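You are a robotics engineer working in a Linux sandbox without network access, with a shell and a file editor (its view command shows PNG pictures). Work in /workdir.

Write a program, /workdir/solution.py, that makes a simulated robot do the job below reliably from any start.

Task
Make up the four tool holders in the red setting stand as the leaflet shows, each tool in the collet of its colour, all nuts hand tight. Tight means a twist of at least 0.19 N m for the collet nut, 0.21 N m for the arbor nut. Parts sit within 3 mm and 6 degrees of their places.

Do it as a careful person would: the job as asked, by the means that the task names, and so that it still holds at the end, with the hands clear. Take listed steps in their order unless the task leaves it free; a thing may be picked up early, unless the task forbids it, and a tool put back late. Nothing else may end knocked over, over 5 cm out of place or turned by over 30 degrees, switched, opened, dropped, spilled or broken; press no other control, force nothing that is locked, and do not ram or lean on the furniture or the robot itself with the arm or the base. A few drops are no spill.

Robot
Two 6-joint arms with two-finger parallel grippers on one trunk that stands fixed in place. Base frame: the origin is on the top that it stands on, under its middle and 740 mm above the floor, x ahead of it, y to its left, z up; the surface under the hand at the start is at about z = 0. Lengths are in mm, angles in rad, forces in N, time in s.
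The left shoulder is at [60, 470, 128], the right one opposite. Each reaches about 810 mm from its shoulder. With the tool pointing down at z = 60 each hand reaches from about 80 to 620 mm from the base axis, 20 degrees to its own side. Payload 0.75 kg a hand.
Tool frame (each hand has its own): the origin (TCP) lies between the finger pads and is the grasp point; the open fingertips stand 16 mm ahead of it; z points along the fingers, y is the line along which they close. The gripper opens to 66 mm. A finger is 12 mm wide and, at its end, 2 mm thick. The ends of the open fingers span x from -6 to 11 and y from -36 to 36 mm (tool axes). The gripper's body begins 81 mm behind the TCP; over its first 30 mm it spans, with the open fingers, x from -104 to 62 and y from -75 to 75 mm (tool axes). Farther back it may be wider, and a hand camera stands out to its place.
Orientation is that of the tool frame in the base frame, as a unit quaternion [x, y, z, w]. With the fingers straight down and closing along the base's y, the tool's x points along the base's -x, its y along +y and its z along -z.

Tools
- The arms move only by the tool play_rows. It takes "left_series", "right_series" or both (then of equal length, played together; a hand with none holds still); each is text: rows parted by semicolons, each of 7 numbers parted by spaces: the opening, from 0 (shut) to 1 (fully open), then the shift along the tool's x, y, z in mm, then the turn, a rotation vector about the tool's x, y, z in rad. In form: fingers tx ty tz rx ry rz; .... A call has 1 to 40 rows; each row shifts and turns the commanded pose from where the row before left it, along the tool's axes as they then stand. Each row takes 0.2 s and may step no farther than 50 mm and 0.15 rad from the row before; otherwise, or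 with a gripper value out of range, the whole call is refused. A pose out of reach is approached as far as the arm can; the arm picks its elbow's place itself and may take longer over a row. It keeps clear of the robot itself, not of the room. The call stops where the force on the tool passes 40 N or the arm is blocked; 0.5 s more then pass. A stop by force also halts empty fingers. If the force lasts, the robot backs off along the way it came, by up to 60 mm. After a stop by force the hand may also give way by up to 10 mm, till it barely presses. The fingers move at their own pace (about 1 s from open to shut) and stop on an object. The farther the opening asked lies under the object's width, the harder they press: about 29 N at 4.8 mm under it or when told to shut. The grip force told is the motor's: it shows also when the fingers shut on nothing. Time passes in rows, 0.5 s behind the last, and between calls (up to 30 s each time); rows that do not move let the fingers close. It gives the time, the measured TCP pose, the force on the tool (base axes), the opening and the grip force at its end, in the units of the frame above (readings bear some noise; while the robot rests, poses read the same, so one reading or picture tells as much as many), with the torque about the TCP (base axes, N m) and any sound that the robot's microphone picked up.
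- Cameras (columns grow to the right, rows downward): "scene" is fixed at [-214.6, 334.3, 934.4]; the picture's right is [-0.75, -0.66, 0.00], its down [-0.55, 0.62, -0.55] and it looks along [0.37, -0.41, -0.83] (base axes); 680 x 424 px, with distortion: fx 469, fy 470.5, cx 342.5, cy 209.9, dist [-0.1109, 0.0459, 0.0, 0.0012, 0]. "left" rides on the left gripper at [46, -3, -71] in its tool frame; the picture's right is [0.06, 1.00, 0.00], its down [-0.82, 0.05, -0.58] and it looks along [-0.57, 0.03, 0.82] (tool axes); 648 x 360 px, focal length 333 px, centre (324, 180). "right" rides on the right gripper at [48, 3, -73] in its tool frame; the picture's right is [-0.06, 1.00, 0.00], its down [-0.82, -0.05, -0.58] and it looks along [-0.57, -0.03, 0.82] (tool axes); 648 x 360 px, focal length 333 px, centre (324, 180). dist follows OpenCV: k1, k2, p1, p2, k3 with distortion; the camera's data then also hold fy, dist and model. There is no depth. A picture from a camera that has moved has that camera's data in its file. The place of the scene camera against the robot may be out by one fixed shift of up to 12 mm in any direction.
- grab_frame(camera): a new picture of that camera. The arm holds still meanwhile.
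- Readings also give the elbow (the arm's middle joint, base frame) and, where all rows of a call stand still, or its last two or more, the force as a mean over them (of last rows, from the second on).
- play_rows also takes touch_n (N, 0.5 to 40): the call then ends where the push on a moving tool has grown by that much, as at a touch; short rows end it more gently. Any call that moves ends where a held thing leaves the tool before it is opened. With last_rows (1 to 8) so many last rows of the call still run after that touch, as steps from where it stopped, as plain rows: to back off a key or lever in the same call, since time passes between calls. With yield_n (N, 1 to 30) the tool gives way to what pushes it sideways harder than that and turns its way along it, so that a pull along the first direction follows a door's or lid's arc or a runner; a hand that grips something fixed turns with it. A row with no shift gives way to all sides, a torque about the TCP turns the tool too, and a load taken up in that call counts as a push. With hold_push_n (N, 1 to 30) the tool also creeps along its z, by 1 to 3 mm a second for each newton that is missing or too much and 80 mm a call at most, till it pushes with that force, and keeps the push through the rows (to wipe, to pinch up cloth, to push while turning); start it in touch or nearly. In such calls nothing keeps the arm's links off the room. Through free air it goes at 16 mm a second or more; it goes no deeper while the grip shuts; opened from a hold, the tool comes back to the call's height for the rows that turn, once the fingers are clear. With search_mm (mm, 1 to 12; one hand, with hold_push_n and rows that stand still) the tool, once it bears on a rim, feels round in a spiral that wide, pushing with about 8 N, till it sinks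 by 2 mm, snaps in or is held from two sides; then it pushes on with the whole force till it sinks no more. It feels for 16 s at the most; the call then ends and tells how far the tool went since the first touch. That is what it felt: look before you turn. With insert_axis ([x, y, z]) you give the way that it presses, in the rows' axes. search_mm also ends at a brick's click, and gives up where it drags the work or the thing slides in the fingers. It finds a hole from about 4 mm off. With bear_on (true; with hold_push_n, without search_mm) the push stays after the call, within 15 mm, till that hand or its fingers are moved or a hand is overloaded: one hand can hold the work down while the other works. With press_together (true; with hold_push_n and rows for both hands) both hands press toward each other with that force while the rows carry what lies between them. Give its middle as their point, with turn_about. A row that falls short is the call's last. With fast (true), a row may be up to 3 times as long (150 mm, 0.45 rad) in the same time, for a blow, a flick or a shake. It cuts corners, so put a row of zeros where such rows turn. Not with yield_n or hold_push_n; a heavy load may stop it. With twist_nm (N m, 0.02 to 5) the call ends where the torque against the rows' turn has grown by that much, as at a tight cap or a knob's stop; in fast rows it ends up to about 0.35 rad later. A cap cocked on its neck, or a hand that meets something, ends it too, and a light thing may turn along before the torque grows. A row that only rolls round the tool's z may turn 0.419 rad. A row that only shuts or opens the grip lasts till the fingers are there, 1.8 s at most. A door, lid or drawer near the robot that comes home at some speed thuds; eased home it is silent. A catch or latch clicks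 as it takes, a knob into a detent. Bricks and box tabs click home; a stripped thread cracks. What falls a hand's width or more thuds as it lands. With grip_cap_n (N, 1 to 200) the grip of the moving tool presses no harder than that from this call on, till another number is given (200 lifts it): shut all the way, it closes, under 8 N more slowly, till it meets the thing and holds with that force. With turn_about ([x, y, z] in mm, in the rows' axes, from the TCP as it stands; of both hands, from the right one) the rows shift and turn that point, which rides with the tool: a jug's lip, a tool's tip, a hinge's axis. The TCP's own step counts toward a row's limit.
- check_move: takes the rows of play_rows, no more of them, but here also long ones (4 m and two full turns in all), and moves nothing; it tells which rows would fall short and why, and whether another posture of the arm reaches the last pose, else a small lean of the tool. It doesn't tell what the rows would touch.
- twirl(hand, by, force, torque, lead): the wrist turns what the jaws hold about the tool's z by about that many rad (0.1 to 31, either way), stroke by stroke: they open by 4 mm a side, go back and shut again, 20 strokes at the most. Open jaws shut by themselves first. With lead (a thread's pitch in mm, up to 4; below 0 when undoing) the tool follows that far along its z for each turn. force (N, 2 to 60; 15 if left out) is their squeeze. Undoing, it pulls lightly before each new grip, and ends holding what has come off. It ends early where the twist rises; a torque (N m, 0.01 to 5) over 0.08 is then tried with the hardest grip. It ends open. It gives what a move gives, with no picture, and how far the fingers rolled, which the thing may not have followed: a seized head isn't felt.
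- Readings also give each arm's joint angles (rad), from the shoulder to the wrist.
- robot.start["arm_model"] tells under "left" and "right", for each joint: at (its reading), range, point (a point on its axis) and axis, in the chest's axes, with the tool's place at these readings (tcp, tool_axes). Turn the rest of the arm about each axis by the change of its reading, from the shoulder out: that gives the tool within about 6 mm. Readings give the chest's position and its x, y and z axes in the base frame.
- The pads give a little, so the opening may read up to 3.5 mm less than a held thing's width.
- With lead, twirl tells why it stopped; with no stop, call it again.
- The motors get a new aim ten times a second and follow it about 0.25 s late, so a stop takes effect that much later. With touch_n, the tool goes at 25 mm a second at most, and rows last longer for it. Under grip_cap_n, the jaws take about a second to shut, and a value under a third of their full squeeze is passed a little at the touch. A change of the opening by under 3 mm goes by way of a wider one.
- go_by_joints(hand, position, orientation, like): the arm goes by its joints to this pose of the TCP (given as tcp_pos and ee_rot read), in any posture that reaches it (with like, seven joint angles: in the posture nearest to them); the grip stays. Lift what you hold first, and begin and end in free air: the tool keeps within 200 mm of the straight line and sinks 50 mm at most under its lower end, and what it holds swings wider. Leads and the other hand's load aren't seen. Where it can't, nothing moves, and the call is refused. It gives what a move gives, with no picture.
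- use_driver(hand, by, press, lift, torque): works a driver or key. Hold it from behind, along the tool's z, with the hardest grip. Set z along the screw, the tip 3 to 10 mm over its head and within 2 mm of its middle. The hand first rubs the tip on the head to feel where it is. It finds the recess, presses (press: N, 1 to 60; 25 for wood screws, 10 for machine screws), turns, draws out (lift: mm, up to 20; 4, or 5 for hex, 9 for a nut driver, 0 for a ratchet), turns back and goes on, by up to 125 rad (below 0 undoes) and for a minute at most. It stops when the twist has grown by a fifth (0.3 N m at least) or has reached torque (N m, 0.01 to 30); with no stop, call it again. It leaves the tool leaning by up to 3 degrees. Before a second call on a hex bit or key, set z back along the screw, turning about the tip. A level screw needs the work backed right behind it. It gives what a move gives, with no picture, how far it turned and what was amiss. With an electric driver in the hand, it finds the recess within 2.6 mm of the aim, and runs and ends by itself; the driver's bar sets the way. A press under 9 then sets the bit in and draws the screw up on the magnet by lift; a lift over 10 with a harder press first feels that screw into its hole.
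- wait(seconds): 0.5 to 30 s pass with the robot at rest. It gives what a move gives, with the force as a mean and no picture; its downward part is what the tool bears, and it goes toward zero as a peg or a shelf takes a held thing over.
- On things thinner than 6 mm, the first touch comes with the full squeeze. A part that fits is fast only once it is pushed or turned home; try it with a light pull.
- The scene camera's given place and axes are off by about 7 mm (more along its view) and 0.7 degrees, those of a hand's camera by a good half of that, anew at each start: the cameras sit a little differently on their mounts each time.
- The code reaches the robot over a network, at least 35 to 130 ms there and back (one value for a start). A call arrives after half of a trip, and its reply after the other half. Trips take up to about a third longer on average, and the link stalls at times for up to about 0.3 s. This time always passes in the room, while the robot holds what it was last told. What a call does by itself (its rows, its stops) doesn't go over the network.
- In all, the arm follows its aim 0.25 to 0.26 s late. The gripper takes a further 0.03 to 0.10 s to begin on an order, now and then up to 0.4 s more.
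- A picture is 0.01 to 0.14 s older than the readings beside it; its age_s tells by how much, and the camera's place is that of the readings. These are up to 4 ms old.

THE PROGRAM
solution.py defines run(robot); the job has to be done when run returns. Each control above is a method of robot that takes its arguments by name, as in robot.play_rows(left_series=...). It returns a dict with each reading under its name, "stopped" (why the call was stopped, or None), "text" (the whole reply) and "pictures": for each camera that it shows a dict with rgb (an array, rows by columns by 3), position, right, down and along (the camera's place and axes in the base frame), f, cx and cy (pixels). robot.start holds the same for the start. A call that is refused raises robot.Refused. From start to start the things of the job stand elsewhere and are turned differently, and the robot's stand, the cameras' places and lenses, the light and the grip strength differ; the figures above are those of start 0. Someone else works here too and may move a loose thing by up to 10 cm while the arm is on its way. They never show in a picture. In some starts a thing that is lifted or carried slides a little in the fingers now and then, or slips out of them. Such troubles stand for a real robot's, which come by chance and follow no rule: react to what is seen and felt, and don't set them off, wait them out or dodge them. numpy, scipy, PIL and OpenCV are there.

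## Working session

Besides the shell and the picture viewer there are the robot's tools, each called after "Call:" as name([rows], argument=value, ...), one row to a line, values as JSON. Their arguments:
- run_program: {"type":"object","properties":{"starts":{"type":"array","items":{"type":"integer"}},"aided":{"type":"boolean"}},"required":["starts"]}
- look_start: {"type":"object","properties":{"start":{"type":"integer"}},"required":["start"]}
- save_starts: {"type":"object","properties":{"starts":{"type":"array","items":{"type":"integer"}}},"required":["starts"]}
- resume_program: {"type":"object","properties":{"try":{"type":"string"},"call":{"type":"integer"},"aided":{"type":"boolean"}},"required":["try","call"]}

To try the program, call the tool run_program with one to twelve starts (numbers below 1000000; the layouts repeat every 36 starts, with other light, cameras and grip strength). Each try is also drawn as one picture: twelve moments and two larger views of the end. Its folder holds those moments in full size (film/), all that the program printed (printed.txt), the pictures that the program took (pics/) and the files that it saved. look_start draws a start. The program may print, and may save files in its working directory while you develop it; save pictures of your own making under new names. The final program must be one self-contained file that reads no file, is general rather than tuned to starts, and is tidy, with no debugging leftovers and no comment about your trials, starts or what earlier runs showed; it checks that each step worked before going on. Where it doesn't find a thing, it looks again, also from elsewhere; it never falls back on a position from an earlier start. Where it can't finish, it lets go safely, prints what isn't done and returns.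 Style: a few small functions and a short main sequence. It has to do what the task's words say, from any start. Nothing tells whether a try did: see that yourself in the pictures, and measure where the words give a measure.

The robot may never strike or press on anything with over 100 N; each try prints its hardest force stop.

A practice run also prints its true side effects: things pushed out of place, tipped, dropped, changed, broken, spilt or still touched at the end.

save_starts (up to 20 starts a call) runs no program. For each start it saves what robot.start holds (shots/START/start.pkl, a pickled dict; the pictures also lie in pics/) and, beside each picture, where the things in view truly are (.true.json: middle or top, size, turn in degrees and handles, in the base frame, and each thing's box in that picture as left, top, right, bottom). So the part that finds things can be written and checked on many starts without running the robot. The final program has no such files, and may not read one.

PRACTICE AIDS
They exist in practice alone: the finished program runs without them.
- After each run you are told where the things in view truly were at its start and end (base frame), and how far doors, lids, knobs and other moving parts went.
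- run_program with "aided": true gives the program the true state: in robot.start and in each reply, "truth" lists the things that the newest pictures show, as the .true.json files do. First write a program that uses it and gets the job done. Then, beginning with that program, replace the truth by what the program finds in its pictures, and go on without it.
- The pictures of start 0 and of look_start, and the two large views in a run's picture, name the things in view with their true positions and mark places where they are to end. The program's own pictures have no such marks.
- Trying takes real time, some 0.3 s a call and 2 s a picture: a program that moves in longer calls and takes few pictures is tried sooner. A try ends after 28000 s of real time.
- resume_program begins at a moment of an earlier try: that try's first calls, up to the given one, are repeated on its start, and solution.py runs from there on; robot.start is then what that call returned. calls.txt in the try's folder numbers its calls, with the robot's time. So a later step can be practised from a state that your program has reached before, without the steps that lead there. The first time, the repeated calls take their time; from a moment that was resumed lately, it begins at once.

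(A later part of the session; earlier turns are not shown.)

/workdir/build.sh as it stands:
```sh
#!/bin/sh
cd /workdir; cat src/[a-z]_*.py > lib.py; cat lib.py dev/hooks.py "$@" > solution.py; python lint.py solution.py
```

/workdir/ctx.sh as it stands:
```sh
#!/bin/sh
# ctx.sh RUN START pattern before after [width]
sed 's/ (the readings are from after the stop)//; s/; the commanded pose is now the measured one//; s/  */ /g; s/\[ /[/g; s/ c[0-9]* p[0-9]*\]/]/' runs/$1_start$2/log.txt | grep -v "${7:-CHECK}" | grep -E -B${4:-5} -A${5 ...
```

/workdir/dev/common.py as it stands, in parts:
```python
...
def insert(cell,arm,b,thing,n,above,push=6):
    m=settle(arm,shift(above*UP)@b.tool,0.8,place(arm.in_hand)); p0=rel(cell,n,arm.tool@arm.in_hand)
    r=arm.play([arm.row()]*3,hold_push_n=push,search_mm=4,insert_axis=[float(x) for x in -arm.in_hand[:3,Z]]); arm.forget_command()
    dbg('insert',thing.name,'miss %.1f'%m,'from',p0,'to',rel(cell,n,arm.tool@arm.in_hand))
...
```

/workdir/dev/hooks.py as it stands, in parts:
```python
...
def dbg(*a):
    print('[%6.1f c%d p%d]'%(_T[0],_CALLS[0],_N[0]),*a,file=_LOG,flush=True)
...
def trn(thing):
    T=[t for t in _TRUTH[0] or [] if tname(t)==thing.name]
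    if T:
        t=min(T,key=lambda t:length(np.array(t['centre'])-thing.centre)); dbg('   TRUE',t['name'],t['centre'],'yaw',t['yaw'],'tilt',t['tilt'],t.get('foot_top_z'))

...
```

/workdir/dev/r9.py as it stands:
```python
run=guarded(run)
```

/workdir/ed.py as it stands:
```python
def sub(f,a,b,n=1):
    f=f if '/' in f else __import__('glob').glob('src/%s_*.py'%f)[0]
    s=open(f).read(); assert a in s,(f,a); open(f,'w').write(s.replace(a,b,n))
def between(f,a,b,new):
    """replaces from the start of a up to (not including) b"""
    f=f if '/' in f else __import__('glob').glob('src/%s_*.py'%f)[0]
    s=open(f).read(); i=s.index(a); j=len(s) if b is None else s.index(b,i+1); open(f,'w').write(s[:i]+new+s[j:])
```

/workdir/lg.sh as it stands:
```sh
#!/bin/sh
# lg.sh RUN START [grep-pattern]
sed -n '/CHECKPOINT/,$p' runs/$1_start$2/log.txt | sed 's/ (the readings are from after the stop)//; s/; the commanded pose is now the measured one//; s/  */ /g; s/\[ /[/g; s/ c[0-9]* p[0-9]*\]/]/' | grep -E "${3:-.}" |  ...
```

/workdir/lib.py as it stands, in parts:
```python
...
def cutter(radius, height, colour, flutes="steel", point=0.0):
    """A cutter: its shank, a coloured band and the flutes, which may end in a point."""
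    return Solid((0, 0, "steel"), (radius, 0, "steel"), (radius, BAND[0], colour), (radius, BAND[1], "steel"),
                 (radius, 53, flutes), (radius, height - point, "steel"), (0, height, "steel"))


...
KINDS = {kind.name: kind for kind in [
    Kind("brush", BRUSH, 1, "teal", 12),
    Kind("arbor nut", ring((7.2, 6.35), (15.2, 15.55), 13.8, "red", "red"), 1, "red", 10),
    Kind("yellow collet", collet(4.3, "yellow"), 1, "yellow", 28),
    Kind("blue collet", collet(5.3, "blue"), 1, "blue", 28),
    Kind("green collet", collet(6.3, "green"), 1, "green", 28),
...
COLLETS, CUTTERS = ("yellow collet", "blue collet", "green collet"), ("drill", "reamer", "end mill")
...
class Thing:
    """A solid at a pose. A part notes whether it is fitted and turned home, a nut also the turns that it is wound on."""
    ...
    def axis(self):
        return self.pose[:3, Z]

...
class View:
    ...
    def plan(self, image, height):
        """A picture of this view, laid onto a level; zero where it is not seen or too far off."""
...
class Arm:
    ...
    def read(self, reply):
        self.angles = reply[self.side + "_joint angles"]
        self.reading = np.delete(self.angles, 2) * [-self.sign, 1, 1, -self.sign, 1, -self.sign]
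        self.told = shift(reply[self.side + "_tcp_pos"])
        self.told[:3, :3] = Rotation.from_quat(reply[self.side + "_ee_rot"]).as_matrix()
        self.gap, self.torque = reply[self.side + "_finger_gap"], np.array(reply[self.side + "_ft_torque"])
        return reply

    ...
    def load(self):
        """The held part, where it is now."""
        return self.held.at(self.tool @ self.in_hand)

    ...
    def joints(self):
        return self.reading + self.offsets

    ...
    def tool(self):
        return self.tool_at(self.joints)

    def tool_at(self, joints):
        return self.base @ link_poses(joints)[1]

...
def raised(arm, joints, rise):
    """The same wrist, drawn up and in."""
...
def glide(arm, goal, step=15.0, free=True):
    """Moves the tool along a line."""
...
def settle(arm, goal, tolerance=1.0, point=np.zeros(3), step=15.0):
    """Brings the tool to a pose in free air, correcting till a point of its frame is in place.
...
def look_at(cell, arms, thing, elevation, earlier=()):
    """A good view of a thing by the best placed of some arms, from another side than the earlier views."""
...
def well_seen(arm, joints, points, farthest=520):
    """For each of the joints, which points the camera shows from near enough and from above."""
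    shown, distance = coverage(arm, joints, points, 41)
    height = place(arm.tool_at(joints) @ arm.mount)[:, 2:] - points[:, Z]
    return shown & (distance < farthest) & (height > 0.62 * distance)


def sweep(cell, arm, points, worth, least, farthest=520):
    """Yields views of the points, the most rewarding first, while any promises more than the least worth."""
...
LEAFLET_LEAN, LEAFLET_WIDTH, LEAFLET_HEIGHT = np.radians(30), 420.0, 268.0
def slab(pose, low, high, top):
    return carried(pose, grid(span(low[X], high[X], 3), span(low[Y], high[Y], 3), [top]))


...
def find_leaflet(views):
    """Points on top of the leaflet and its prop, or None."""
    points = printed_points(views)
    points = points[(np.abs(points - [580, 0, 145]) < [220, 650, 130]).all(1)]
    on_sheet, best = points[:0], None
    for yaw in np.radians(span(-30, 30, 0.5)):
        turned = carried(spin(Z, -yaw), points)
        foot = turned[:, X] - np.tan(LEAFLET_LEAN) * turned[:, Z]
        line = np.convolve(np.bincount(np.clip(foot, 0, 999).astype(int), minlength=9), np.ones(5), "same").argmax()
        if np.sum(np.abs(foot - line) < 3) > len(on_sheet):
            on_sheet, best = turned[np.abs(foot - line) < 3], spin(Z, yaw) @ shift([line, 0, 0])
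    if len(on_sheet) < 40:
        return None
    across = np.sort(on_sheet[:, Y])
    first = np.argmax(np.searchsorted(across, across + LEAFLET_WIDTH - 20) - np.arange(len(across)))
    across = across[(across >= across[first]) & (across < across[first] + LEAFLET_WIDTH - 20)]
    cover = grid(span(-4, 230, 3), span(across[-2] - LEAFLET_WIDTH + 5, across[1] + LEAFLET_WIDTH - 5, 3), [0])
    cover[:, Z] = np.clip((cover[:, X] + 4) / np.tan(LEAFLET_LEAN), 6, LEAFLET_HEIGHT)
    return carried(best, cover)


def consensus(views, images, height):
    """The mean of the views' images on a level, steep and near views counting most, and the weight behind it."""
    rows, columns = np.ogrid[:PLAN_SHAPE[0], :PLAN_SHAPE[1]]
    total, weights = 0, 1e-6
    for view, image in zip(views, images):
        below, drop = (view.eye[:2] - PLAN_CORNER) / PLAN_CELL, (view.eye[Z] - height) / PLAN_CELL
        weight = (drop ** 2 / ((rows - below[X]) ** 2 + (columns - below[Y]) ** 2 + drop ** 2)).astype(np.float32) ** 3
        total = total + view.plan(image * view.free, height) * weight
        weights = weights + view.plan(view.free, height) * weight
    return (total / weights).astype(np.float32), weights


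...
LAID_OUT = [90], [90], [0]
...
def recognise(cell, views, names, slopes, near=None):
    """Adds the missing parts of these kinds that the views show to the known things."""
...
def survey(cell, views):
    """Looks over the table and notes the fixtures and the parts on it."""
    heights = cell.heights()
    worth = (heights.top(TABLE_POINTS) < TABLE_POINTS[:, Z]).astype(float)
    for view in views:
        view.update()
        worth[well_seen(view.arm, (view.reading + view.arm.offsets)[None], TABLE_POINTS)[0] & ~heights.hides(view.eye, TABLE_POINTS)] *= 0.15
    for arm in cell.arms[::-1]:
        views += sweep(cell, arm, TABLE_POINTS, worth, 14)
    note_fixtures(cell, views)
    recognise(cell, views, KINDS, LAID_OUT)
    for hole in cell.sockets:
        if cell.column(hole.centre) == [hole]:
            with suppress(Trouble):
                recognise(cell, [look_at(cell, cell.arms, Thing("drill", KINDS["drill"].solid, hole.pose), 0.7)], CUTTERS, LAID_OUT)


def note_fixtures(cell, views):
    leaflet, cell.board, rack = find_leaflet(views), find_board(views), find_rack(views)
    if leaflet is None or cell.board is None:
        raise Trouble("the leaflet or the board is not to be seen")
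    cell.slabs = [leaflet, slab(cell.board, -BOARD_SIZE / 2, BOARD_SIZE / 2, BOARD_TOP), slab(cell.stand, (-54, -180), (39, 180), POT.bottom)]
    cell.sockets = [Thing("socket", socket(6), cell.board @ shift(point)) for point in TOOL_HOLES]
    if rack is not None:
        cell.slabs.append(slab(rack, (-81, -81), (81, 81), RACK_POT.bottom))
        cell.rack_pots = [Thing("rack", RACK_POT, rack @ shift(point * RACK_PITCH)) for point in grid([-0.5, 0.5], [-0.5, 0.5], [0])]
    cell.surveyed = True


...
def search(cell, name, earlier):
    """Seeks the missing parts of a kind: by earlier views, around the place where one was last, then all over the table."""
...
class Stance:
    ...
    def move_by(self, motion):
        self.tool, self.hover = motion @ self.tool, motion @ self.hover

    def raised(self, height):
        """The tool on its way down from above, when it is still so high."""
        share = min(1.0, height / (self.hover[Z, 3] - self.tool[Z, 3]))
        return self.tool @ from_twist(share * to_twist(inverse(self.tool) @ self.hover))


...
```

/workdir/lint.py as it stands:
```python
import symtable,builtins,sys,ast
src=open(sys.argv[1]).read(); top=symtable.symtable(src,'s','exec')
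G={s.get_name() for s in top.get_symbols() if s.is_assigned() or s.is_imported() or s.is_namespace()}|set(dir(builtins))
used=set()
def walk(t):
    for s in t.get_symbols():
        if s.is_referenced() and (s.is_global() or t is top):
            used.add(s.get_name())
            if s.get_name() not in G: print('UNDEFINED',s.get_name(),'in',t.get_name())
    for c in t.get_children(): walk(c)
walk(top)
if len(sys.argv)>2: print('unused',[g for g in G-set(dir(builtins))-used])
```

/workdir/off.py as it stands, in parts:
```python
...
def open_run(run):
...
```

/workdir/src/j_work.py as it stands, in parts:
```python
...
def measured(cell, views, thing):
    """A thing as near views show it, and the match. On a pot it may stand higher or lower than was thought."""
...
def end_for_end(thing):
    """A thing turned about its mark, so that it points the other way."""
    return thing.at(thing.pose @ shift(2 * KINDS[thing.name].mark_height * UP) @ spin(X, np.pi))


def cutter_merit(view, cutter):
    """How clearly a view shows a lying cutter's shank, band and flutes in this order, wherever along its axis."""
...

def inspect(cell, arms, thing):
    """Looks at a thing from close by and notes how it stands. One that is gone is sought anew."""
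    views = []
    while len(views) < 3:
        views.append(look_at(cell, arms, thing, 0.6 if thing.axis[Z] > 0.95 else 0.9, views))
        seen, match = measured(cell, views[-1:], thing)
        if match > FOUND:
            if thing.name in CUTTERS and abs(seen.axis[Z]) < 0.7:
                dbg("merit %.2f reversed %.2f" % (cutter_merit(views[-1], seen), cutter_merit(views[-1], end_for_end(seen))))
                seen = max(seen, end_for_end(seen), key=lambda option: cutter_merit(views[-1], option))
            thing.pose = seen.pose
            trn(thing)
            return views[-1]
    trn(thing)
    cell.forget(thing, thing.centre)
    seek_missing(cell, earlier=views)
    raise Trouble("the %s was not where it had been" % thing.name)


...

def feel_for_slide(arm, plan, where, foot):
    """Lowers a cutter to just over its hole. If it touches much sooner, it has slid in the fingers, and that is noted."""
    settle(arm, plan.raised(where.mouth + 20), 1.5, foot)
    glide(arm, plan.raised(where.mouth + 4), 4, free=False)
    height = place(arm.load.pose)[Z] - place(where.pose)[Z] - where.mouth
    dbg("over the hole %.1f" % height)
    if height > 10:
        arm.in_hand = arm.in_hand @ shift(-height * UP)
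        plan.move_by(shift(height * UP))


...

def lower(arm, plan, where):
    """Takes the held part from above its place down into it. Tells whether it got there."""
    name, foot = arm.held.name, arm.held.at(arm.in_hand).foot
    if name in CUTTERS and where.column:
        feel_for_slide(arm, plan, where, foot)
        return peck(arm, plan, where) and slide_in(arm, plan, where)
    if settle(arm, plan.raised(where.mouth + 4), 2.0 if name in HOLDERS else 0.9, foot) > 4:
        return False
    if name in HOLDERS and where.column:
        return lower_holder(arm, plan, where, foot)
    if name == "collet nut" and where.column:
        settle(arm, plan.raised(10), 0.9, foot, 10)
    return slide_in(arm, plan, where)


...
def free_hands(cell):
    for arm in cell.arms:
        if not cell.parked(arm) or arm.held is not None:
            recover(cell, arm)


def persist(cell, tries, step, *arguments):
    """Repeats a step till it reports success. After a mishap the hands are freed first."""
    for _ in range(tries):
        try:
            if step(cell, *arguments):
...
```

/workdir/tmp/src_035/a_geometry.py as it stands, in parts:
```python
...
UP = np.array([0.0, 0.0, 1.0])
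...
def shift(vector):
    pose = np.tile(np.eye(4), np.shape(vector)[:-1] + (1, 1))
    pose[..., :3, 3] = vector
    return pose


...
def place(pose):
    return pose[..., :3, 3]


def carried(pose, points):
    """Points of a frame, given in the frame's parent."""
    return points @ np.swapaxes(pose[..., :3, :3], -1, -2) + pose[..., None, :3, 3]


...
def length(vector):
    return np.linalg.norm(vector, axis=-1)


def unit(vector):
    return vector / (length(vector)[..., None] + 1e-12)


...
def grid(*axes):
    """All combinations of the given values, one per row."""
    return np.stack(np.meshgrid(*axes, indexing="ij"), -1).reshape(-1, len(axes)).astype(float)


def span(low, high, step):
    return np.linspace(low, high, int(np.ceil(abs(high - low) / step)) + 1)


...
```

View /workdir/tmp/a.png

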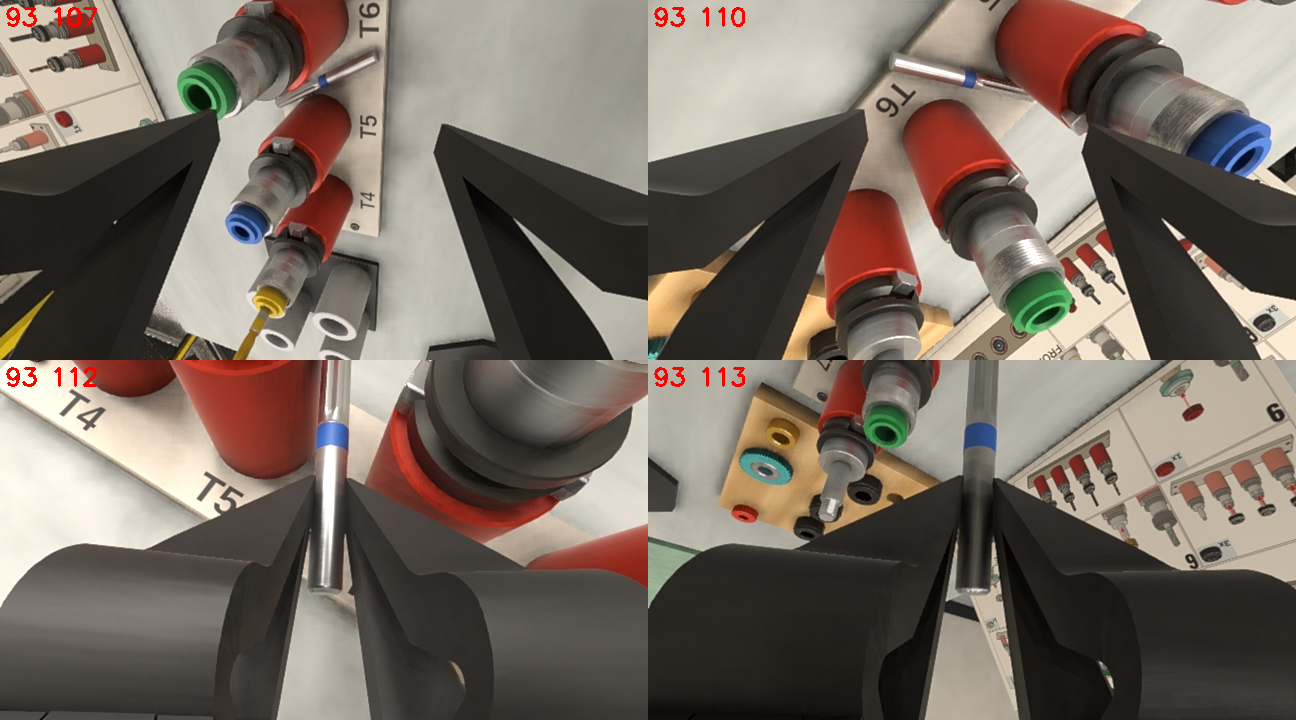

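```bash
cd /workdir && for s in 95 96 99 100; do echo "== $s"; ./lg.sh 035 $s "TROUBLE|SHOVE|SEARCH|not in|stopped [^N]|SOUND" 170 | head -14; done
```

```text
== 95
[293.7] CALL play_rows ['twist_nm', 'hold_push_n'] stopped stopped in row 16 (right hand): the torque grew by the amount asked | F[-0.5, -1.4, -2.2] T[0.0, -0.08, -0.02] 
[373.6] CALL play_rows ['twist_nm', 'hold_push_n'] stopped stopped in row 16 (right hand): the torque grew by the amount asked | F[-1.5, -1.8, -0.4] T[0.28, -0.11, -0.18]
[447.5] CALL play_rows ['twist_nm', 'hold_push_n'] stopped stopped in row 18 (left hand): the torque grew by the amount asked | F[-1.2, 1.5, -4.1] T[-0.11, -0.06, 0.01] g
[469.6] TROUBLE the fingers missed the chuck 
[474.2] SEARCH chuck
[545.0] CALL play_rows ['twist_nm', 'hold_push_n'] stopped stopped in row 18 (left hand): the torque grew by the amount asked | F[1.5, -0.1, -3.4] T[0.01, -0.02, 0.01] ga
[558.7] TROUBLE there is no free way for the right arm 
[574.5] TROUBLE the right arm was stopped on its way 
[970.9] CALL play_rows ['twist_nm'] stopped stopped in row 17 (left hand): the torque grew by the amount asked | F[1.0, -0.5, 2.1] T[0.03, 0.1, -0.4] gap 42.1
[1129.8] CALL play_rows ['twist_nm'] stopped stopped in row 20 (left hand): the torque grew by the amount asked | F[0.1, -0.5, 0.2] T[-0.12, -0.03, -0.37] gap 41.0
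[1166.1] CALL play_rows [] stopped stopped in row 6 (right hand): the held thing left the tool | F[0.0, -0.2, 1.6] T[-0.05, 0.04, -0.02] gap 0.0
[1166.1] TROUBLE the right hand was stopped 
[1170.7] SEARCH collet nut
[1293.4] CALL play_rows ['twist_nm'] stopped stopped in row 19 (right hand): the torque grew by the amount asked | F[1.0, 1.4, 1.6] T[0.15, 0.12, -0.09] gap 41.6
== 96
[304.9] CALL play_rows ['twist_nm', 'hold_push_n'] stopped stopped in row 6 (right hand): the torque grew by the amount asked | F[-0.7, -0.9, 0.1] T[0.03, -0.03, -0.46] g
[382.4] CALL play_rows ['twist_nm', 'hold_push_n'] stopped stopped in row 26 (right hand): the torque grew by the amount asked | F[0.3, 0.6, -3.8] T[-0.01, 0.03, 0.02] ga
[415.9] SEARCH chuck
[435.3] TROUBLE the chuck was not where it had been 
[501.5] CALL play_rows ['twist_nm', 'hold_push_n'] stopped stopped in row 19 (right hand): the torque grew by the amount asked | F[-0.9, -1.9, -3.0] T[0.23, -0.09, -0.13]
[612.9] CALL play_rows ['twist_nm', 'hold_push_n'] stopped stopped in row 6 (left hand): the torque grew by the amount asked | F[1.8, -0.7, 0.0] T[0.0, 0.13, -0.46] gap 3
[696.9] CALL play_rows [] stopped stopped in row 7 (right hand): the held thing left the tool | F[2.5, -1.8, 0.1] T[0.14, -0.02, -0.01] gap 0.4
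[696.9] TROUBLE the right arm was stopped on its way 
[701.2] SEARCH green collet
[712.1] SEARCH arbor nut
[1030.1] CALL play_rows ['twist_nm'] stopped stopped in row 20 (left hand): the torque grew by the amount asked | F[1.5, -1.7, 0.9] T[0.04, -0.09, -0.41] gap 42.0
[1151.9] CALL play_rows ['twist_nm'] stopped stopped in row 16 (right hand): the torque grew by the amount asked | F[0.8, 1.1, 3.2] T[-0.03, 0.06, -0.38] gap 41.0
[1269.9] CALL play_rows ['twist_nm'] stopped stopped in row 18 (right hand): the torque grew by the amount asked | F[0.4, 1.1, 1.8] T[-0.24, -0.1, -0.38] gap 41.9
[1501.3] CALL play_rows ['twist_nm'] stopped stopped in row 23 (right hand): the torque grew by the amount asked | F[-0.2, 0.6, -0.6] T[-0.04, 0.05, -0.39] gap 29.9
== 99
[199.8] SEARCH chuck
[306.7] CALL play_rows ['twist_nm', 'hold_push_n'] stopped stopped in row 6 (right hand): the torque grew by the amount asked | F[0.3, 0.7, -0.8] T[-0.05, 0.05, -0.31] ga
[379.4] CALL play_rows ['twist_nm', 'hold_push_n'] stopped stopped in row 22 (right hand): the torque grew by the amount asked | F[-0.1, 0.1, -3.4] T[-0.06, 0.02, -0.04] 
[431.2] TROUBLE the chuck cannot be given as it is held 
[519.1] CALL play_rows ['twist_nm', 'hold_push_n'] stopped stopped in row 19 (right hand): the torque grew by the amount asked | F[0.7, 0.0, -3.2] T[-0.02, -0.05, -0.05] 
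[583.9] CALL play_rows ['twist_nm', 'hold_push_n'] stopped stopped in row 5 (right hand): the torque grew by the amount asked | F[-0.6, 0.6, 0.1] T[-0.02, -0.03, -0.66] g
[895.4] CALL play_rows ['twist_nm'] stopped stopped in row 21 (right hand): the torque grew by the amount asked | F[-3.2, -3.1, 0.6] T[0.11, -0.06, -0.25] gap 41.2
[1016.5] CALL play_rows ['twist_nm'] stopped stopped in row 19 (right hand): the torque grew by the amount asked | F[-1.7, -1.8, -1.6] T[0.0, 0.05, -0.23] gap 41.4
[1134.6] CALL play_rows ['twist_nm'] stopped stopped in row 20 (right hand): the torque grew by the amount asked | F[-0.1, 0.3, 1.3] T[-0.07, 0.07, -0.43] gap 42.2
[1366.4] CALL play_rows ['twist_nm'] stopped stopped in row 23 (right hand): the torque grew by the amount asked | F[0.2, -0.1, 0.1] T[-0.11, 0.03, -0.12] gap 29.8
== 100
[194.6] SEARCH green collet
[330.6] CALL play_rows ['twist_nm', 'hold_push_n'] stopped stopped in row 14 (right hand): the torque grew by the amount asked | F[-0.2, -0.2, -4.0] T[0.03, -0.04, 0.03] 
[403.8] CALL play_rows ['twist_nm', 'hold_push_n'] stopped stopped in row 12 (right hand): the torque grew by the amount asked | F[1.2, 2.2, 1.2] T[-0.01, 0.01, 0.55] gap
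[475.1] CALL play_rows ['twist_nm', 'hold_push_n'] stopped stopped in row 12 (left hand): the torque grew by the amount asked | F[0.8, -1.8, -3.4] T[0.05, 0.0, -0.07] gap
[504.8] SEARCH arbor
[515.3] TROUBLE the arbor was not where it had been 
[620.0] CALL play_rows ['twist_nm', 'hold_push_n'] stopped stopped in row 20 (right hand): the torque grew by the amount asked | F[-0.1, -0.5, -3.3] T[-0.03, 0.0, 0.01] g
[993.6] CALL play_rows ['twist_nm'] stopped stopped in row 20 (left hand): the torque grew by the amount asked | F[0.3, 2.1, 1.5] T[0.0, 0.08, -0.19] gap 41.5
[1104.7] CALL play_rows ['twist_nm'] stopped stopped in row 17 (right hand): the torque grew by the amount asked | F[-1.9, -2.4, 1.7] T[-0.07, -0.02, -0.27] gap 41.7
[1219.8] CALL play_rows ['twist_nm'] stopped stopped in row 18 (right hand): the torque grew by the amount asked | F[0.1, -0.6, 1.7] T[-0.17, -0.1, -0.09] gap 41.0
[1251.6] CALL play_rows [] stopped stopped in row 6 (right hand): the held thing left the tool | F[0.2, -0.4, 1.6] T[-0.01, 0.05, 0.0] gap 0.0
[1251.6] TROUBLE the right hand was stopped 
[1256.3] SEARCH spacer
[1475.8] CALL play_rows ['twist_nm'] stopped stopped in row 23 (right hand): the torque grew by the amount asked | F[0.4, 0.5, -0.4] T[-0.01, 0.0, -0.32] gap 30.1
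```

```bash
cd /workdir && ./ctx.sh 035 95 "no free way for the right" 14 22 230; ./ctx.sh 035 95 "fingers missed the chuck" 10 6 200
```

```text
[535.3] look chuck pic [68] match 0.55 [0.25 -0.18 0.49] at [301.06 156.84 91.49] [-0.01 0.01 1. ]
[535.3] look chuck pic [68] match 0.55 [0.25 -0.18 0.49] at [301.06 156.84 91.49] [-0.01 0.01 1. ]
[538.2] settle 1 [0.96 0.08 -1.38]
[539.7] settle 1 [0.57 -1.07 -1.51]
[540.9] gripped chuck left h 44 tilt 0 gap 31.4
[545.0] CALL play_rows ['twist_nm', 'hold_push_n'] stopped stopped in row 18 (left hand): the torque grew by the amount asked | F[1.5, -0.1, -3.4] T[0.01, -0.02, 0.01] gap 31.4
[547.0] keyed, released [-0.85 1.51 38.87]
[551.8] look chuck pic [69] match 0.48 [-0.2 0.18 -0.72] at [301.08 157.02 83.28] [0.02 0.01 1. ]
[551.8] TRUE collet chuck [295.0, 158.0, 77.0] yaw 89.0 tilt 0 [14.0, 140.0]
[551.8] SEAT chuck [0.23 0.05 -0.72] tilt 1.5
[551.8] DONE chuck 0
[558.7] look yellow collet pic [70] match 0.61 [-2.25 -2.82 0.34] at [192.98 -486.06 0.4 ] [0. -0. 1.]
[558.7] TRUE yellow collet [191.0, -486.0, 17.0] yaw 97.0 tilt 0 [0.0, 34.0]
[558.7] PLAN yellow collet cost 3.7 take 1.4 from [193. -486.06 17.3 ] to [300.85 156.97 125. ] [0. 0. 1.]
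[558.7] TROUBLE there is no free way for the right arm 
[568.0] look yellow collet pic [71] match 0.59 [-0.7 -0.07 0.19] at [192.26 -486.13 0.59] [0. -0. 1.]
[568.0] TRUE yellow collet [191.0, -486.0, 17.0] yaw 97.0 tilt 0 [0.0, 34.0]
[568.0] PLAN yellow collet cost 8.8 take 6.1 from [192.3 -486.14 17.49] to [300.85 156.97 125. ] [0. 0. 1.]
[574.5] CALL play_rows [] stopped None | right hand out of reach, approached as far as the arm can: row 24 (row 24: the arm would meet the robot's body; short by 3.0 mm and 0.052 rad) F[0.2, -0.5, 1.6] T[-0.07, 0.05, -0.01] gap 65
[574.5] TROUBLE the right arm was stopped on its way 
[582.2] look yellow collet pic [72] match 0.65 [2.53 0.5 0.21] at [194.77 -485.61 0.8 ] [0. -0. 1.]
[582.2] TRUE yellow collet [191.0, -486.0, 17.0] yaw 97.0 tilt 0 [0.0, 34.0]
[582.2] PLAN yellow collet cost 12.3 take 8.5 from [194.83 -485.64 17.7 ] to [160. 0. 0.] [0. 0. 1.]
[585.1] look yellow collet pic [73] match 0.71 [0.6 -0.58 0.36] at [195.36 -486.18 1.16] [0. -0. 1.]
[585.1] look yellow collet pic [72, 73] match 0.68 [0.49 -0.39 1.03] at [195.23 -485.98 1.83] [0.01 -0. 1. ]
[587.5] settle 1 [-0.59 0.15 0.94]
[589.0] settle 1 [-0.32 1.31 -0.85]
[590.0] gripped yellow collet right h 31 tilt -24 gap 23.9
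[591.8] load yellow collet pic 74 share 0.42 gap 23.9 [0.09 -0.04 0.03 0.31 -0.36 -0.3 ]
[591.8] believed [196.89 -485.57 74.32] tilt 0.2
[591.8] TRUE yellow collet [192.0, -485.0, 72.0] yaw 97.0 tilt 1 [55.0, 90.0]
[597.3] load yellow collet pic 75 share 0.47 gap 23.9 [0.07 0.05 0.03 0.06 -0.04 -0.01]
[597.3] believed [157.65 0.03 58.54] tilt 0.5
[597.3] TRUE yellow collet [151.0, 0.0, 56.0] yaw 172.0 tilt 1 [39.0, 73.0]
[603.8] settle 7 [-0.11 0.09 0.45]
[604.7] slid to 0 [-0.23 -0.43 2.01]
[604.7] put at [-0.23 -0.43 2.01]
[454.7] SEAT chuck [0.32 -0.16 0.51] tilt 1.2
[454.7] DONE chuck 1
[459.5] look chuck pic [58] match 0.45 [0.33 0.32 -0.33] at [207.72 403.23 22.76] [0.1 -0.99 -0.01]
[459.5] TRUE collet chuck [202.0, 411.0, 22.0] yaw -84.0 tilt 90 [0.0, 43.0]
[459.5] PLAN chuck cost 18.6 take 11.7 from [206.98 410.45 22.85] to [300.85 156.97 99. ] [0. 0. 1.]
[464.8] look chuck pic [59] match 0.54 [0.45 0.25 0.58] at [208.17 403.49 23.36] [0.1 -0.99 -0.01]
[464.8] look chuck pic [58, 59] match 0.50 [0.29 0.59 0.06] at [208.01 403.82 22.82] [0.1 -0.99 -0.01]
[467.0] settle 1 [-1.59 -0.38 -0.52]
[468.4] settle 1 [-0.19 0.09 0.28]
[469.6] gripped chuck left h 36 tilt -75 gap 0.1
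[469.6] TROUBLE the fingers missed the chuck 
[474.2] SEARCH chuck
[478.7] follow up chuck 0.32 [203.97 423.53 21.92]
[488.3] found chuck 0.39 [202.6 440.46 22.7 ] [0.1 -0.99 0.01]
[495.9] look chuck pic [63] match 0.39 [-0.2 0.21 -0.6 ] at [203.11 433.46 22.25] [0.1 -0.99 0.02]
[495.9] TRUE collet chuck [198.0, 441.0, 22.0] yaw -84.0 tilt 90 [0.0, 43.0]
[495.9] PLAN chuck cost 26.9 take 17.4 from [202.4 440.67 22.1 ] to [300.85 156.97 99. ] [0. 0. 1.]
```

```bash
cd /workdir && sed -n 70,190p src/e_room.py
```

```text
def body_points(arm, joints):
    forearm, tool = link_poses(joints)
    return np.concatenate([carried(arm.base @ tool, HAND_POINTS), carried(arm.base @ forearm, FOREARM_POINTS)], 1)


def arm_clearance(arm, heights, joints, opening, load=np.zeros((0, 3))):
    """Clearance of the forearm, the hand and the points of a load (in the tool's frame) at each of the joints."""
    ahead = np.vstack([finger_points(opening), load])
    return np.concatenate([np.minimum(heights.clearance(body_points(arm, part)), heights.clearance(carried(arm.tool_at(part), ahead)))
                           for part in np.array_split(joints, len(joints) // 200 + 1)])


def foot_gap(arm, joints):
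    """How far the commanded hand stays out of the zone that the robot keeps free around the arm's own foot."""
    points = carried(link_poses(joints - arm.offsets - sag(joints))[1], grid([0], [-41, 41], [-66, -33]))
    return np.hypot(np.maximum(length(points[..., :2]) - 80, 0), np.maximum(points[..., Z] + 52, 0)).min(-1) - 56


def wrist_radius(joints):
    """How far the wrist is from the waist's axis. Close to it, the robot no longer follows rows faithfully."""
    return length(UPPER_ARM) * np.sin(joints[:, 1] + ELBOW_SET) + FOREARM * np.sin(joints[:, 1] + joints[:, 2])


def joint_line(corners, step=0.04):
    return np.vstack([corners[:1]] + [np.linspace(a, b, int(np.abs(b - a).max() / step) + 2)[1:] for a, b in zip(corners, corners[1:])])


def paced(path, pace):
    """The joints of a path that lie a row apart; a pace of 1 is the full speed."""
    poses = link_poses(path)[1]
    steps = to_twist(inverse(poses[:-1]) @ poses[1:])
    effort = np.r_[0, np.cumsum(np.maximum(length(steps[:, :3]) / 0.13, length(steps[:, 3:]) / 43) + 1e-9)]
    marks = np.linspace(0, effort[-1], int(effort[-1] / pace) + 2)[1:]
    return np.transpose([np.interp(marks, effort, column) for column in path.T])


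def raised(arm, joints, rise):
    """The same wrist, drawn up and in."""
    tool = arm.tool_at(joints)
    inward = unit((place(arm.base) - place(tool)) * [1, 1, 0])
    options = arm.solve(shift(rise * UP + np.arange(0, 200, 15)[:, None] * inward) @ tool)
    options = options[options[:, 2] > min(0.8, joints[2])]
    return options[0] if len(options) else joints


def ways(arm, goal):
    """Yields ways to the joints as lists of corners: first the direct ones, then some roundabout ones."""
    start, rng = arm.joints, np.random.default_rng(len(arm.mishaps))
    yield [start, goal]
    for rise in (40, 90, 160):
        first, last = raised(arm, start, rise), raised(arm, goal, rise)
        yield [start, first, last, goal]
        yield [start, first, raised(arm, (first + last) / 2, rise), last, goal]
        yield [start, first, *[np.r_[joints[0], -0.5, 1.5, joints[3:]] for joints in (first, last)], last, goal]
    for _ in range(40):
        first, last = (raised(arm, joints, rng.uniform(20, 160)) for joints in (start, goal))
        middle = first + rng.uniform() * (last - first) + rng.normal([0, -0.3, -0.2, 0, 0, 0], [0.3, 0.3, 0.3, 0.4, 0.4, 0.4])
        yield [start, first, np.clip(middle, JOINT_LOW + [0.1, 0.1, 0.35, 0.1, 0.1, 0.1], JOINT_HIGH - 0.1), last, goal]


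def steered(arm, joints, point, goals):
    """The joints, with those of the shoulder and the elbow changed so that a point of the tool's frame comes near the goals."""
    for _ in range(5):
        places = carried(arm.tool_at(joints[:, None] + 0.001 * np.eye(4, 6, -1)), point[None])[:, :, 0]
        slopes = (places[:, 1:] - places[:, :1]) / 0.001
        step = np.linalg.solve(slopes @ slopes.swapaxes(1, 2) + 50 ** 2 * np.eye(3), slopes @ (goals - places[:, 0])[..., None])
        joints[:, :3] = np.clip(joints[:, :3] + np.clip(step[..., 0], -0.4, 0.4), JOINT_LOW[:3] + 0.15, JOINT_HIGH[:3] - 0.1)
    return joints


def low_ways(arm, goal):
    """Yields ways on which the held part keeps low, however the wrist turns meanwhile."""
    point, rng = arm.held.at(arm.in_hand).centre, np.random.default_rng(len(arm.mishaps))
    ends, share = carried(arm.tool_at(np.array([arm.joints, goal])), point[None])[:, 0], np.linspace(0, 1, 7)[:, None]
    for boldness in np.linspace(0.2, 2, 120):
        first, last = ends + boldness * rng.exponential(50, (2, 1)) * UP
        line = first + share * (last - first) + boldness * np.sin(np.pi * share) * [*rng.normal(0, 60, 2), rng.exponential(50)]
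        timing = share ** np.exp(np.r_[0, 0, 0, rng.normal(0, 0.6, 3)])
        yield [arm.joints, *steered(arm, arm.joints + timing * (goal - arm.joints), point, line), goal]


def carrying_cost(arm, path):
    """A part is best carried low and by a short way, so that it cannot fall far."""
    height = carried(arm.tool_at(path) @ arm.in_hand, np.zeros((1, 3)))[:, 0, Z]
    return height.max() + height.mean() + len(path)


def routes(arm, heights, goal):
    """Yields paths to the joints that keep clear of everything: those with room to spare, then the tight ones."""
    load, paths, tight = np.zeros((0, 3)), (joint_line(np.array(corners)) for corners in ways(arm, goal)), []
    if arm.held is not None:
        load = carried(arm.in_hand, arm.held.solid.skin[::15])
        paths = sorted([*paths, *(joint_line(np.array(corners)) for corners in low_ways(arm, goal))], key=lambda path: carrying_cost(arm, path))
    for path in paths:
        if wrist_radius(path).min() < min(100, *wrist_radius(path[[0, -1]])) - 3:
            continue
        kept = arm_clearance(arm, heights, path, max(arm.gap, arm.opening), load)
        tool = place(arm.tool_at(path))
        away = length(tool - tool[0]), length(tool - tool[-1])
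        wanted = np.minimum(25, np.minimum(kept[0] + away[0] / 5, kept[-1] + away[1] / 5))
        shortfall = np.maximum(wanted - 5 - kept, 0).sum()
        if shortfall == 0:
            yield path
        elif not np.any((kept < 0) & (wanted > 15)):
            tight.append((shortfall + 30 * np.sum(kept < 0) + len(path) / 5, path))
    yield from (path for _, path in sorted(tight, key=lambda entry: entry[0])[:5])


def travel(arm, heights, goal, pace=1.0):
    if not arm.command_known:
        arm.renew_command()
    arm.bias = -arm.sag(arm.reading)
    for path in routes(arm, heights, goal):
        path = paced(path, pace)
        if arm.allowed(arm.commanded_poses(arm.commands_for(path)[0])):
            if arm.follow(path):
                return
            raise Trouble("the %s arm was stopped on its way" % arm.side)
    arm.mishaps = np.vstack([arm.mishaps, goal])
    raise Trouble("there is no free way for the %s arm" % arm.side)
```

```bash
cd /workdir && cat ed.py && cat > tmp/e94.py <<'E'
import sys; sys.path.insert(0,'.'); from ed import *
# leaflet
sub('g','''    """Points on top of the leaflet and its prop, or None."""
''','''    """The pose of the leaflet's foot line and the range along it in which the sheet must lie, or None."""
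''')
between('g','''    cover = grid(span(-4, 230, 3), span(across[-2]''','''def consensus''','''    return best, (across[-2] - LEAFLET_WIDTH + 5, across[1] + LEAFLET_WIDTH - 5)


def leaflet_top(foot, sides, back=230, step=3):
    """Points on top of the leaflet and its prop."""
    points = grid(span(-4, back, step), span(*sides, step), [0])
    points[:, Z] = np.clip((points[:, X] + 4) / np.tan(LEAFLET_LEAN), 6, LEAFLET_HEIGHT)
    return carried(foot, points)


''')
sub('h','''    note_fixtures(cell, views)
    recognise(cell, views, KINDS, LAID_OUT)
''','''    for arm in cell.arms:
        leaflet = find_leaflet(views)
        dbg("leaflet", leaflet and leaflet[1])
        if leaflet is not None and np.ptp(leaflet[1]) > LEAFLET_WIDTH + 35:
            sheet = leaflet_top(*leaflet, 100, 20)
            views += sweep(cell, arm, sheet, np.ones(len(sheet)), 0.04 * len(sheet))
    note_fixtures(cell, views)
    recognise(cell, views, KINDS, LAID_OUT)
''')
sub('h','cell.slabs = [leaflet, slab(','cell.slabs = [leaflet_top(*leaflet), slab(')
sub('h','''    cell.sockets = [Thing("socket"''','''    dbg("leaflet", leaflet[1], "views", len(views))
    cell.sockets = [Thing("socket"''')
# pecks
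between('j','def feel_for_slide','def lower(arm','''def feel_down(arm, plan, where):
    """Lowers a cutter onto its hole in short steps, all one way, so that the joints' friction stays known.

    Returns how high its foot is over the hole's mouth once it is held up or well inside.
    """
    def miss():
        return place(arm.load.pose) - place(plan.tool @ arm.in_hand) - where.mouth * UP

    settle(arm, plan.raised(where.mouth + 20), 1.5, place(arm.in_hand))
    glide(arm, plan.raised(where.mouth + 12), 4, free=False)
    level = 8
    while miss()[Z] > -7:
        before = miss()[Z]
        glide(arm, plan.raised(where.mouth + level), 4, free=level > 3)
        dbg("  step", level, miss())
        if miss()[Z] > max(level + 4, before - 1.5):
            break
        level -= 2 if level > 4 and length(miss()[:2]) > 1 else 4
    return miss()[Z]


def peck(arm, plan, where):
    """Tries a cutter on its hole at spots around the aim. It is lifted in between, since rubbing would swing it in the fingers."""
    sideways = np.array([unit(np.cross(plan.tool[:3, Y], UP)), plan.tool[:3, Y]])
    for step in np.diff([(0, 0), (0, 0), (1.7, 0), (-1.7, 0), (0, 1.5), (0, -1.5), (3.2, 0), (-3.2, 0)], axis=0):
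        plan.move_by(shift(step @ sideways))
        height = feel_down(arm, plan, where)
        dbg("peck", step, place(arm.load.pose) - place(plan.tool @ arm.in_hand))
        if height < -6.5:
            return True
        if height > 9:   # it has slid down in the fingers
            arm.in_hand = arm.in_hand @ shift(-height * UP)
            plan.move_by(shift(height * UP))
    return False


''')
sub('j','''        feel_for_slide(arm, plan, where, foot)
''','')
# ends of a lying cutter
sub('j','''def inspect(cell, arms, thing):''','''def tell_ends_apart(cell, arms, cutter, view):
    """Notes which way a lying cutter points. It is looked at from other sides while that is in doubt."""
    views, lead = [view], cutter_merit(view, cutter) - cutter_merit(view, end_for_end(cutter))
    while abs(lead) < 1.5 and len(views) < 3:
        views.append(look_at(cell, arms, cutter, 1.1, views))
        seen, _ = measured(cell, views[-1:], cutter)
        lead += cutter_merit(views[-1], seen) - cutter_merit(views[-1], end_for_end(seen))
    dbg("merit lead %.2f" % lead, len(views))
    if lead < 0:
        cutter.pose = end_for_end(cutter).pose


def inspect(cell, arms, thing):''')
between('j','''            if thing.name in CUTTERS and abs(seen.axis[Z]) < 0.7:''','''            trn(thing)
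            return views[-1]''','''            thing.pose = seen.pose
            if thing.name in CUTTERS and abs(thing.axis[Z]) < 0.7:
                tell_ends_apart(cell, arms, thing, views[-1])
''')
E
python tmp/e94.py && ./build.sh dev/r9.py && diff -r tmp/src_035 src | grep -c '^[<>]' && sed -n '/^def inspect/,/^def tell_holders/p' src/j_work.py && grep -n "def span" -A4 src/a_geometry.py
```

```text
def sub(f,a,b,n=1):
    f=f if '/' in f else __import__('glob').glob('src/%s_*.py'%f)[0]
    s=open(f).read(); assert a in s,(f,a); open(f,'w').write(s.replace(a,b,n))
def between(f,a,b,new):
    """replaces from the start of a up to (not including) b"""
    f=f if '/' in f else __import__('glob').glob('src/%s_*.py'%f)[0]
    s=open(f).read(); i=s.index(a); j=len(s) if b is None else s.index(b,i+1); open(f,'w').write(s[:i]+new+s[j:])
UNDEFINED self in top
UNDEFINED self in top
UNDEFINED points in top
85
def inspect(cell, arms, thing):
    """Looks at a thing from close by and notes how it stands. One that is gone is sought anew."""
    views = []
    while len(views) < 3:
        views.append(look_at(cell, arms, thing, 0.6 if thing.axis[Z] > 0.95 else 0.9, views))
        seen, match = measured(cell, views[-1:], thing)
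        if match > FOUND:
            thing.pose = seen.pose
            if thing.name in CUTTERS and abs(thing.axis[Z]) < 0.7:
                tell_ends_apart(cell, arms, thing, views[-1])
            trn(thing)
            return views[-1]
    trn(thing)
    cell.forget(thing, thing.centre)
    seek_missing(cell, earlier=views)
    raise Trouble("the %s was not where it had been" % thing.name)


def tell_holders_apart(cell):
92:def span(low, high, step):
93-    return np.linspace(low, high, int(np.ceil(abs(high - low) / step)) + 1)
94-
95-
96-def circle(count):
```

```bash
cd /workdir && cat src/[a-z]_*.py > lib.py && cat > t126.py <<'E'
from t36 import *
import lib
for run in sys.argv[1:]:
    cell,views=open_run(run)
    m=re.search(r' p(\d+)\] CHECKPOINT',open('runs/%s/log.txt'%run).read()); sv=[v for v in views[:int(m[1])] if v.gap>60]
    leaflet=find_leaflet(sv); print(run,leaflet[1],place(leaflet[0]))
    cell.surveyed=False; cell.slabs=[]; cell.things=[]
    for arm in cell.arms:
        sheet = leaflet_top(*leaflet, 100, 20)
        def fake(arm,joints):
            arm.reading=joints-arm.offsets
            return place(arm.tool_at(joints)@arm.mount).round(), well_seen(arm,joints[None],sheet)[0]
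        cell.look_from=fake
        got=list(sweep(cell, arm, sheet, np.ones(len(sheet)), 0.04 * len(sheet)))
        print(arm.side,len(sheet),[ (g[0].tolist(),int(g[1].sum())) for g in got]); print(sum(g[1].astype(int) for g in got).reshape(7,-1))
E
python t126.py 035_start97 2>&1 | tail -22
```

```text
035_start97 (np.float64(-183.73762855930835), np.float64(344.5726590000297)) [491.48 -38.68   0.  ]
left 196 [([421.0, 149.0, 466.0], 116), ([396.0, 309.0, 477.0], 100), ([396.0, -13.0, 480.0], 75), ([344.0, 54.0, 395.0], 119)]
[[1 2 2 2 2 1 1 1 2 2 2 1 1 1 2 2 2 2 3 3 2 2 2 1 1 1 1 1]
 [2 2 2 2 2 1 2 2 2 2 2 2 2 3 2 2 3 3 3 3 2 2 2 2 1 1 1 1]
 [1 2 2 2 3 3 2 2 2 2 2 2 3 3 3 3 3 3 3 3 2 2 2 2 2 1 1 1]
 [1 1 3 3 3 3 3 2 2 2 2 2 3 3 3 3 3 3 3 3 2 2 2 2 2 2 2 1]
 [1 2 2 2 3 3 3 3 3 3 3 3 3 3 3 3 3 3 3 3 2 2 2 2 2 2 2 2]
 [1 2 2 2 2 2 3 3 3 3 3 3 3 3 3 3 3 3 3 3 2 2 2 1 1 1 1 1]
 [1 1 1 2 2 2 2 2 1 2 2 2 2 2 2 2 2 2 2 2 2 1 1 1 1 1 1 1]]
right 196 [([306.0, 8.0, 422.0], 108), ([382.0, 29.0, 411.0], 83), ([214.0, -86.0, 390.0], 69), ([445.0, -263.0, 447.0], 74), ([363.0, 10.0, 454.0], 112)]
[[1 1 1 1 1 1 1 1 1 1 1 1 1 2 2 3 4 4 3 3 2 2 2 2 1 1 1 1]
 [1 1 2 2 2 2 2 1 1 1 1 2 3 3 2 4 4 4 3 3 2 2 2 2 2 1 1 1]
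 [2 3 3 2 2 2 2 2 2 3 4 4 4 4 4 5 4 4 3 3 2 2 2 2 2 2 1 1]
 [2 3 3 3 3 3 3 3 3 4 4 4 4 4 5 5 5 3 3 3 2 2 2 2 2 2 2 1]
 [1 2 2 2 2 3 3 3 4 3 3 3 3 4 4 4 3 3 3 3 2 2 2 2 2 2 2 2]
 [1 2 2 2 2 2 2 2 3 3 3 3 3 4 4 3 3 3 3 3 2 2 2 2 2 2 1 1]
 [1 1 1 1 1 1 2 2 2 2 2 2 3 3 2 2 2 1 1 1 2 2 2 1 1 0 0 0]]
```

```bash
cd /workdir && rm -rf tmp/src_036 && cp -r src tmp/src_036 && ./build.sh dev/r9.py; df -h /workdir | tail -1
```

```text
UNDEFINED self in top
UNDEFINED self in top
UNDEFINED points in top
/dev/vda        252G   15G   67G  18% /
```

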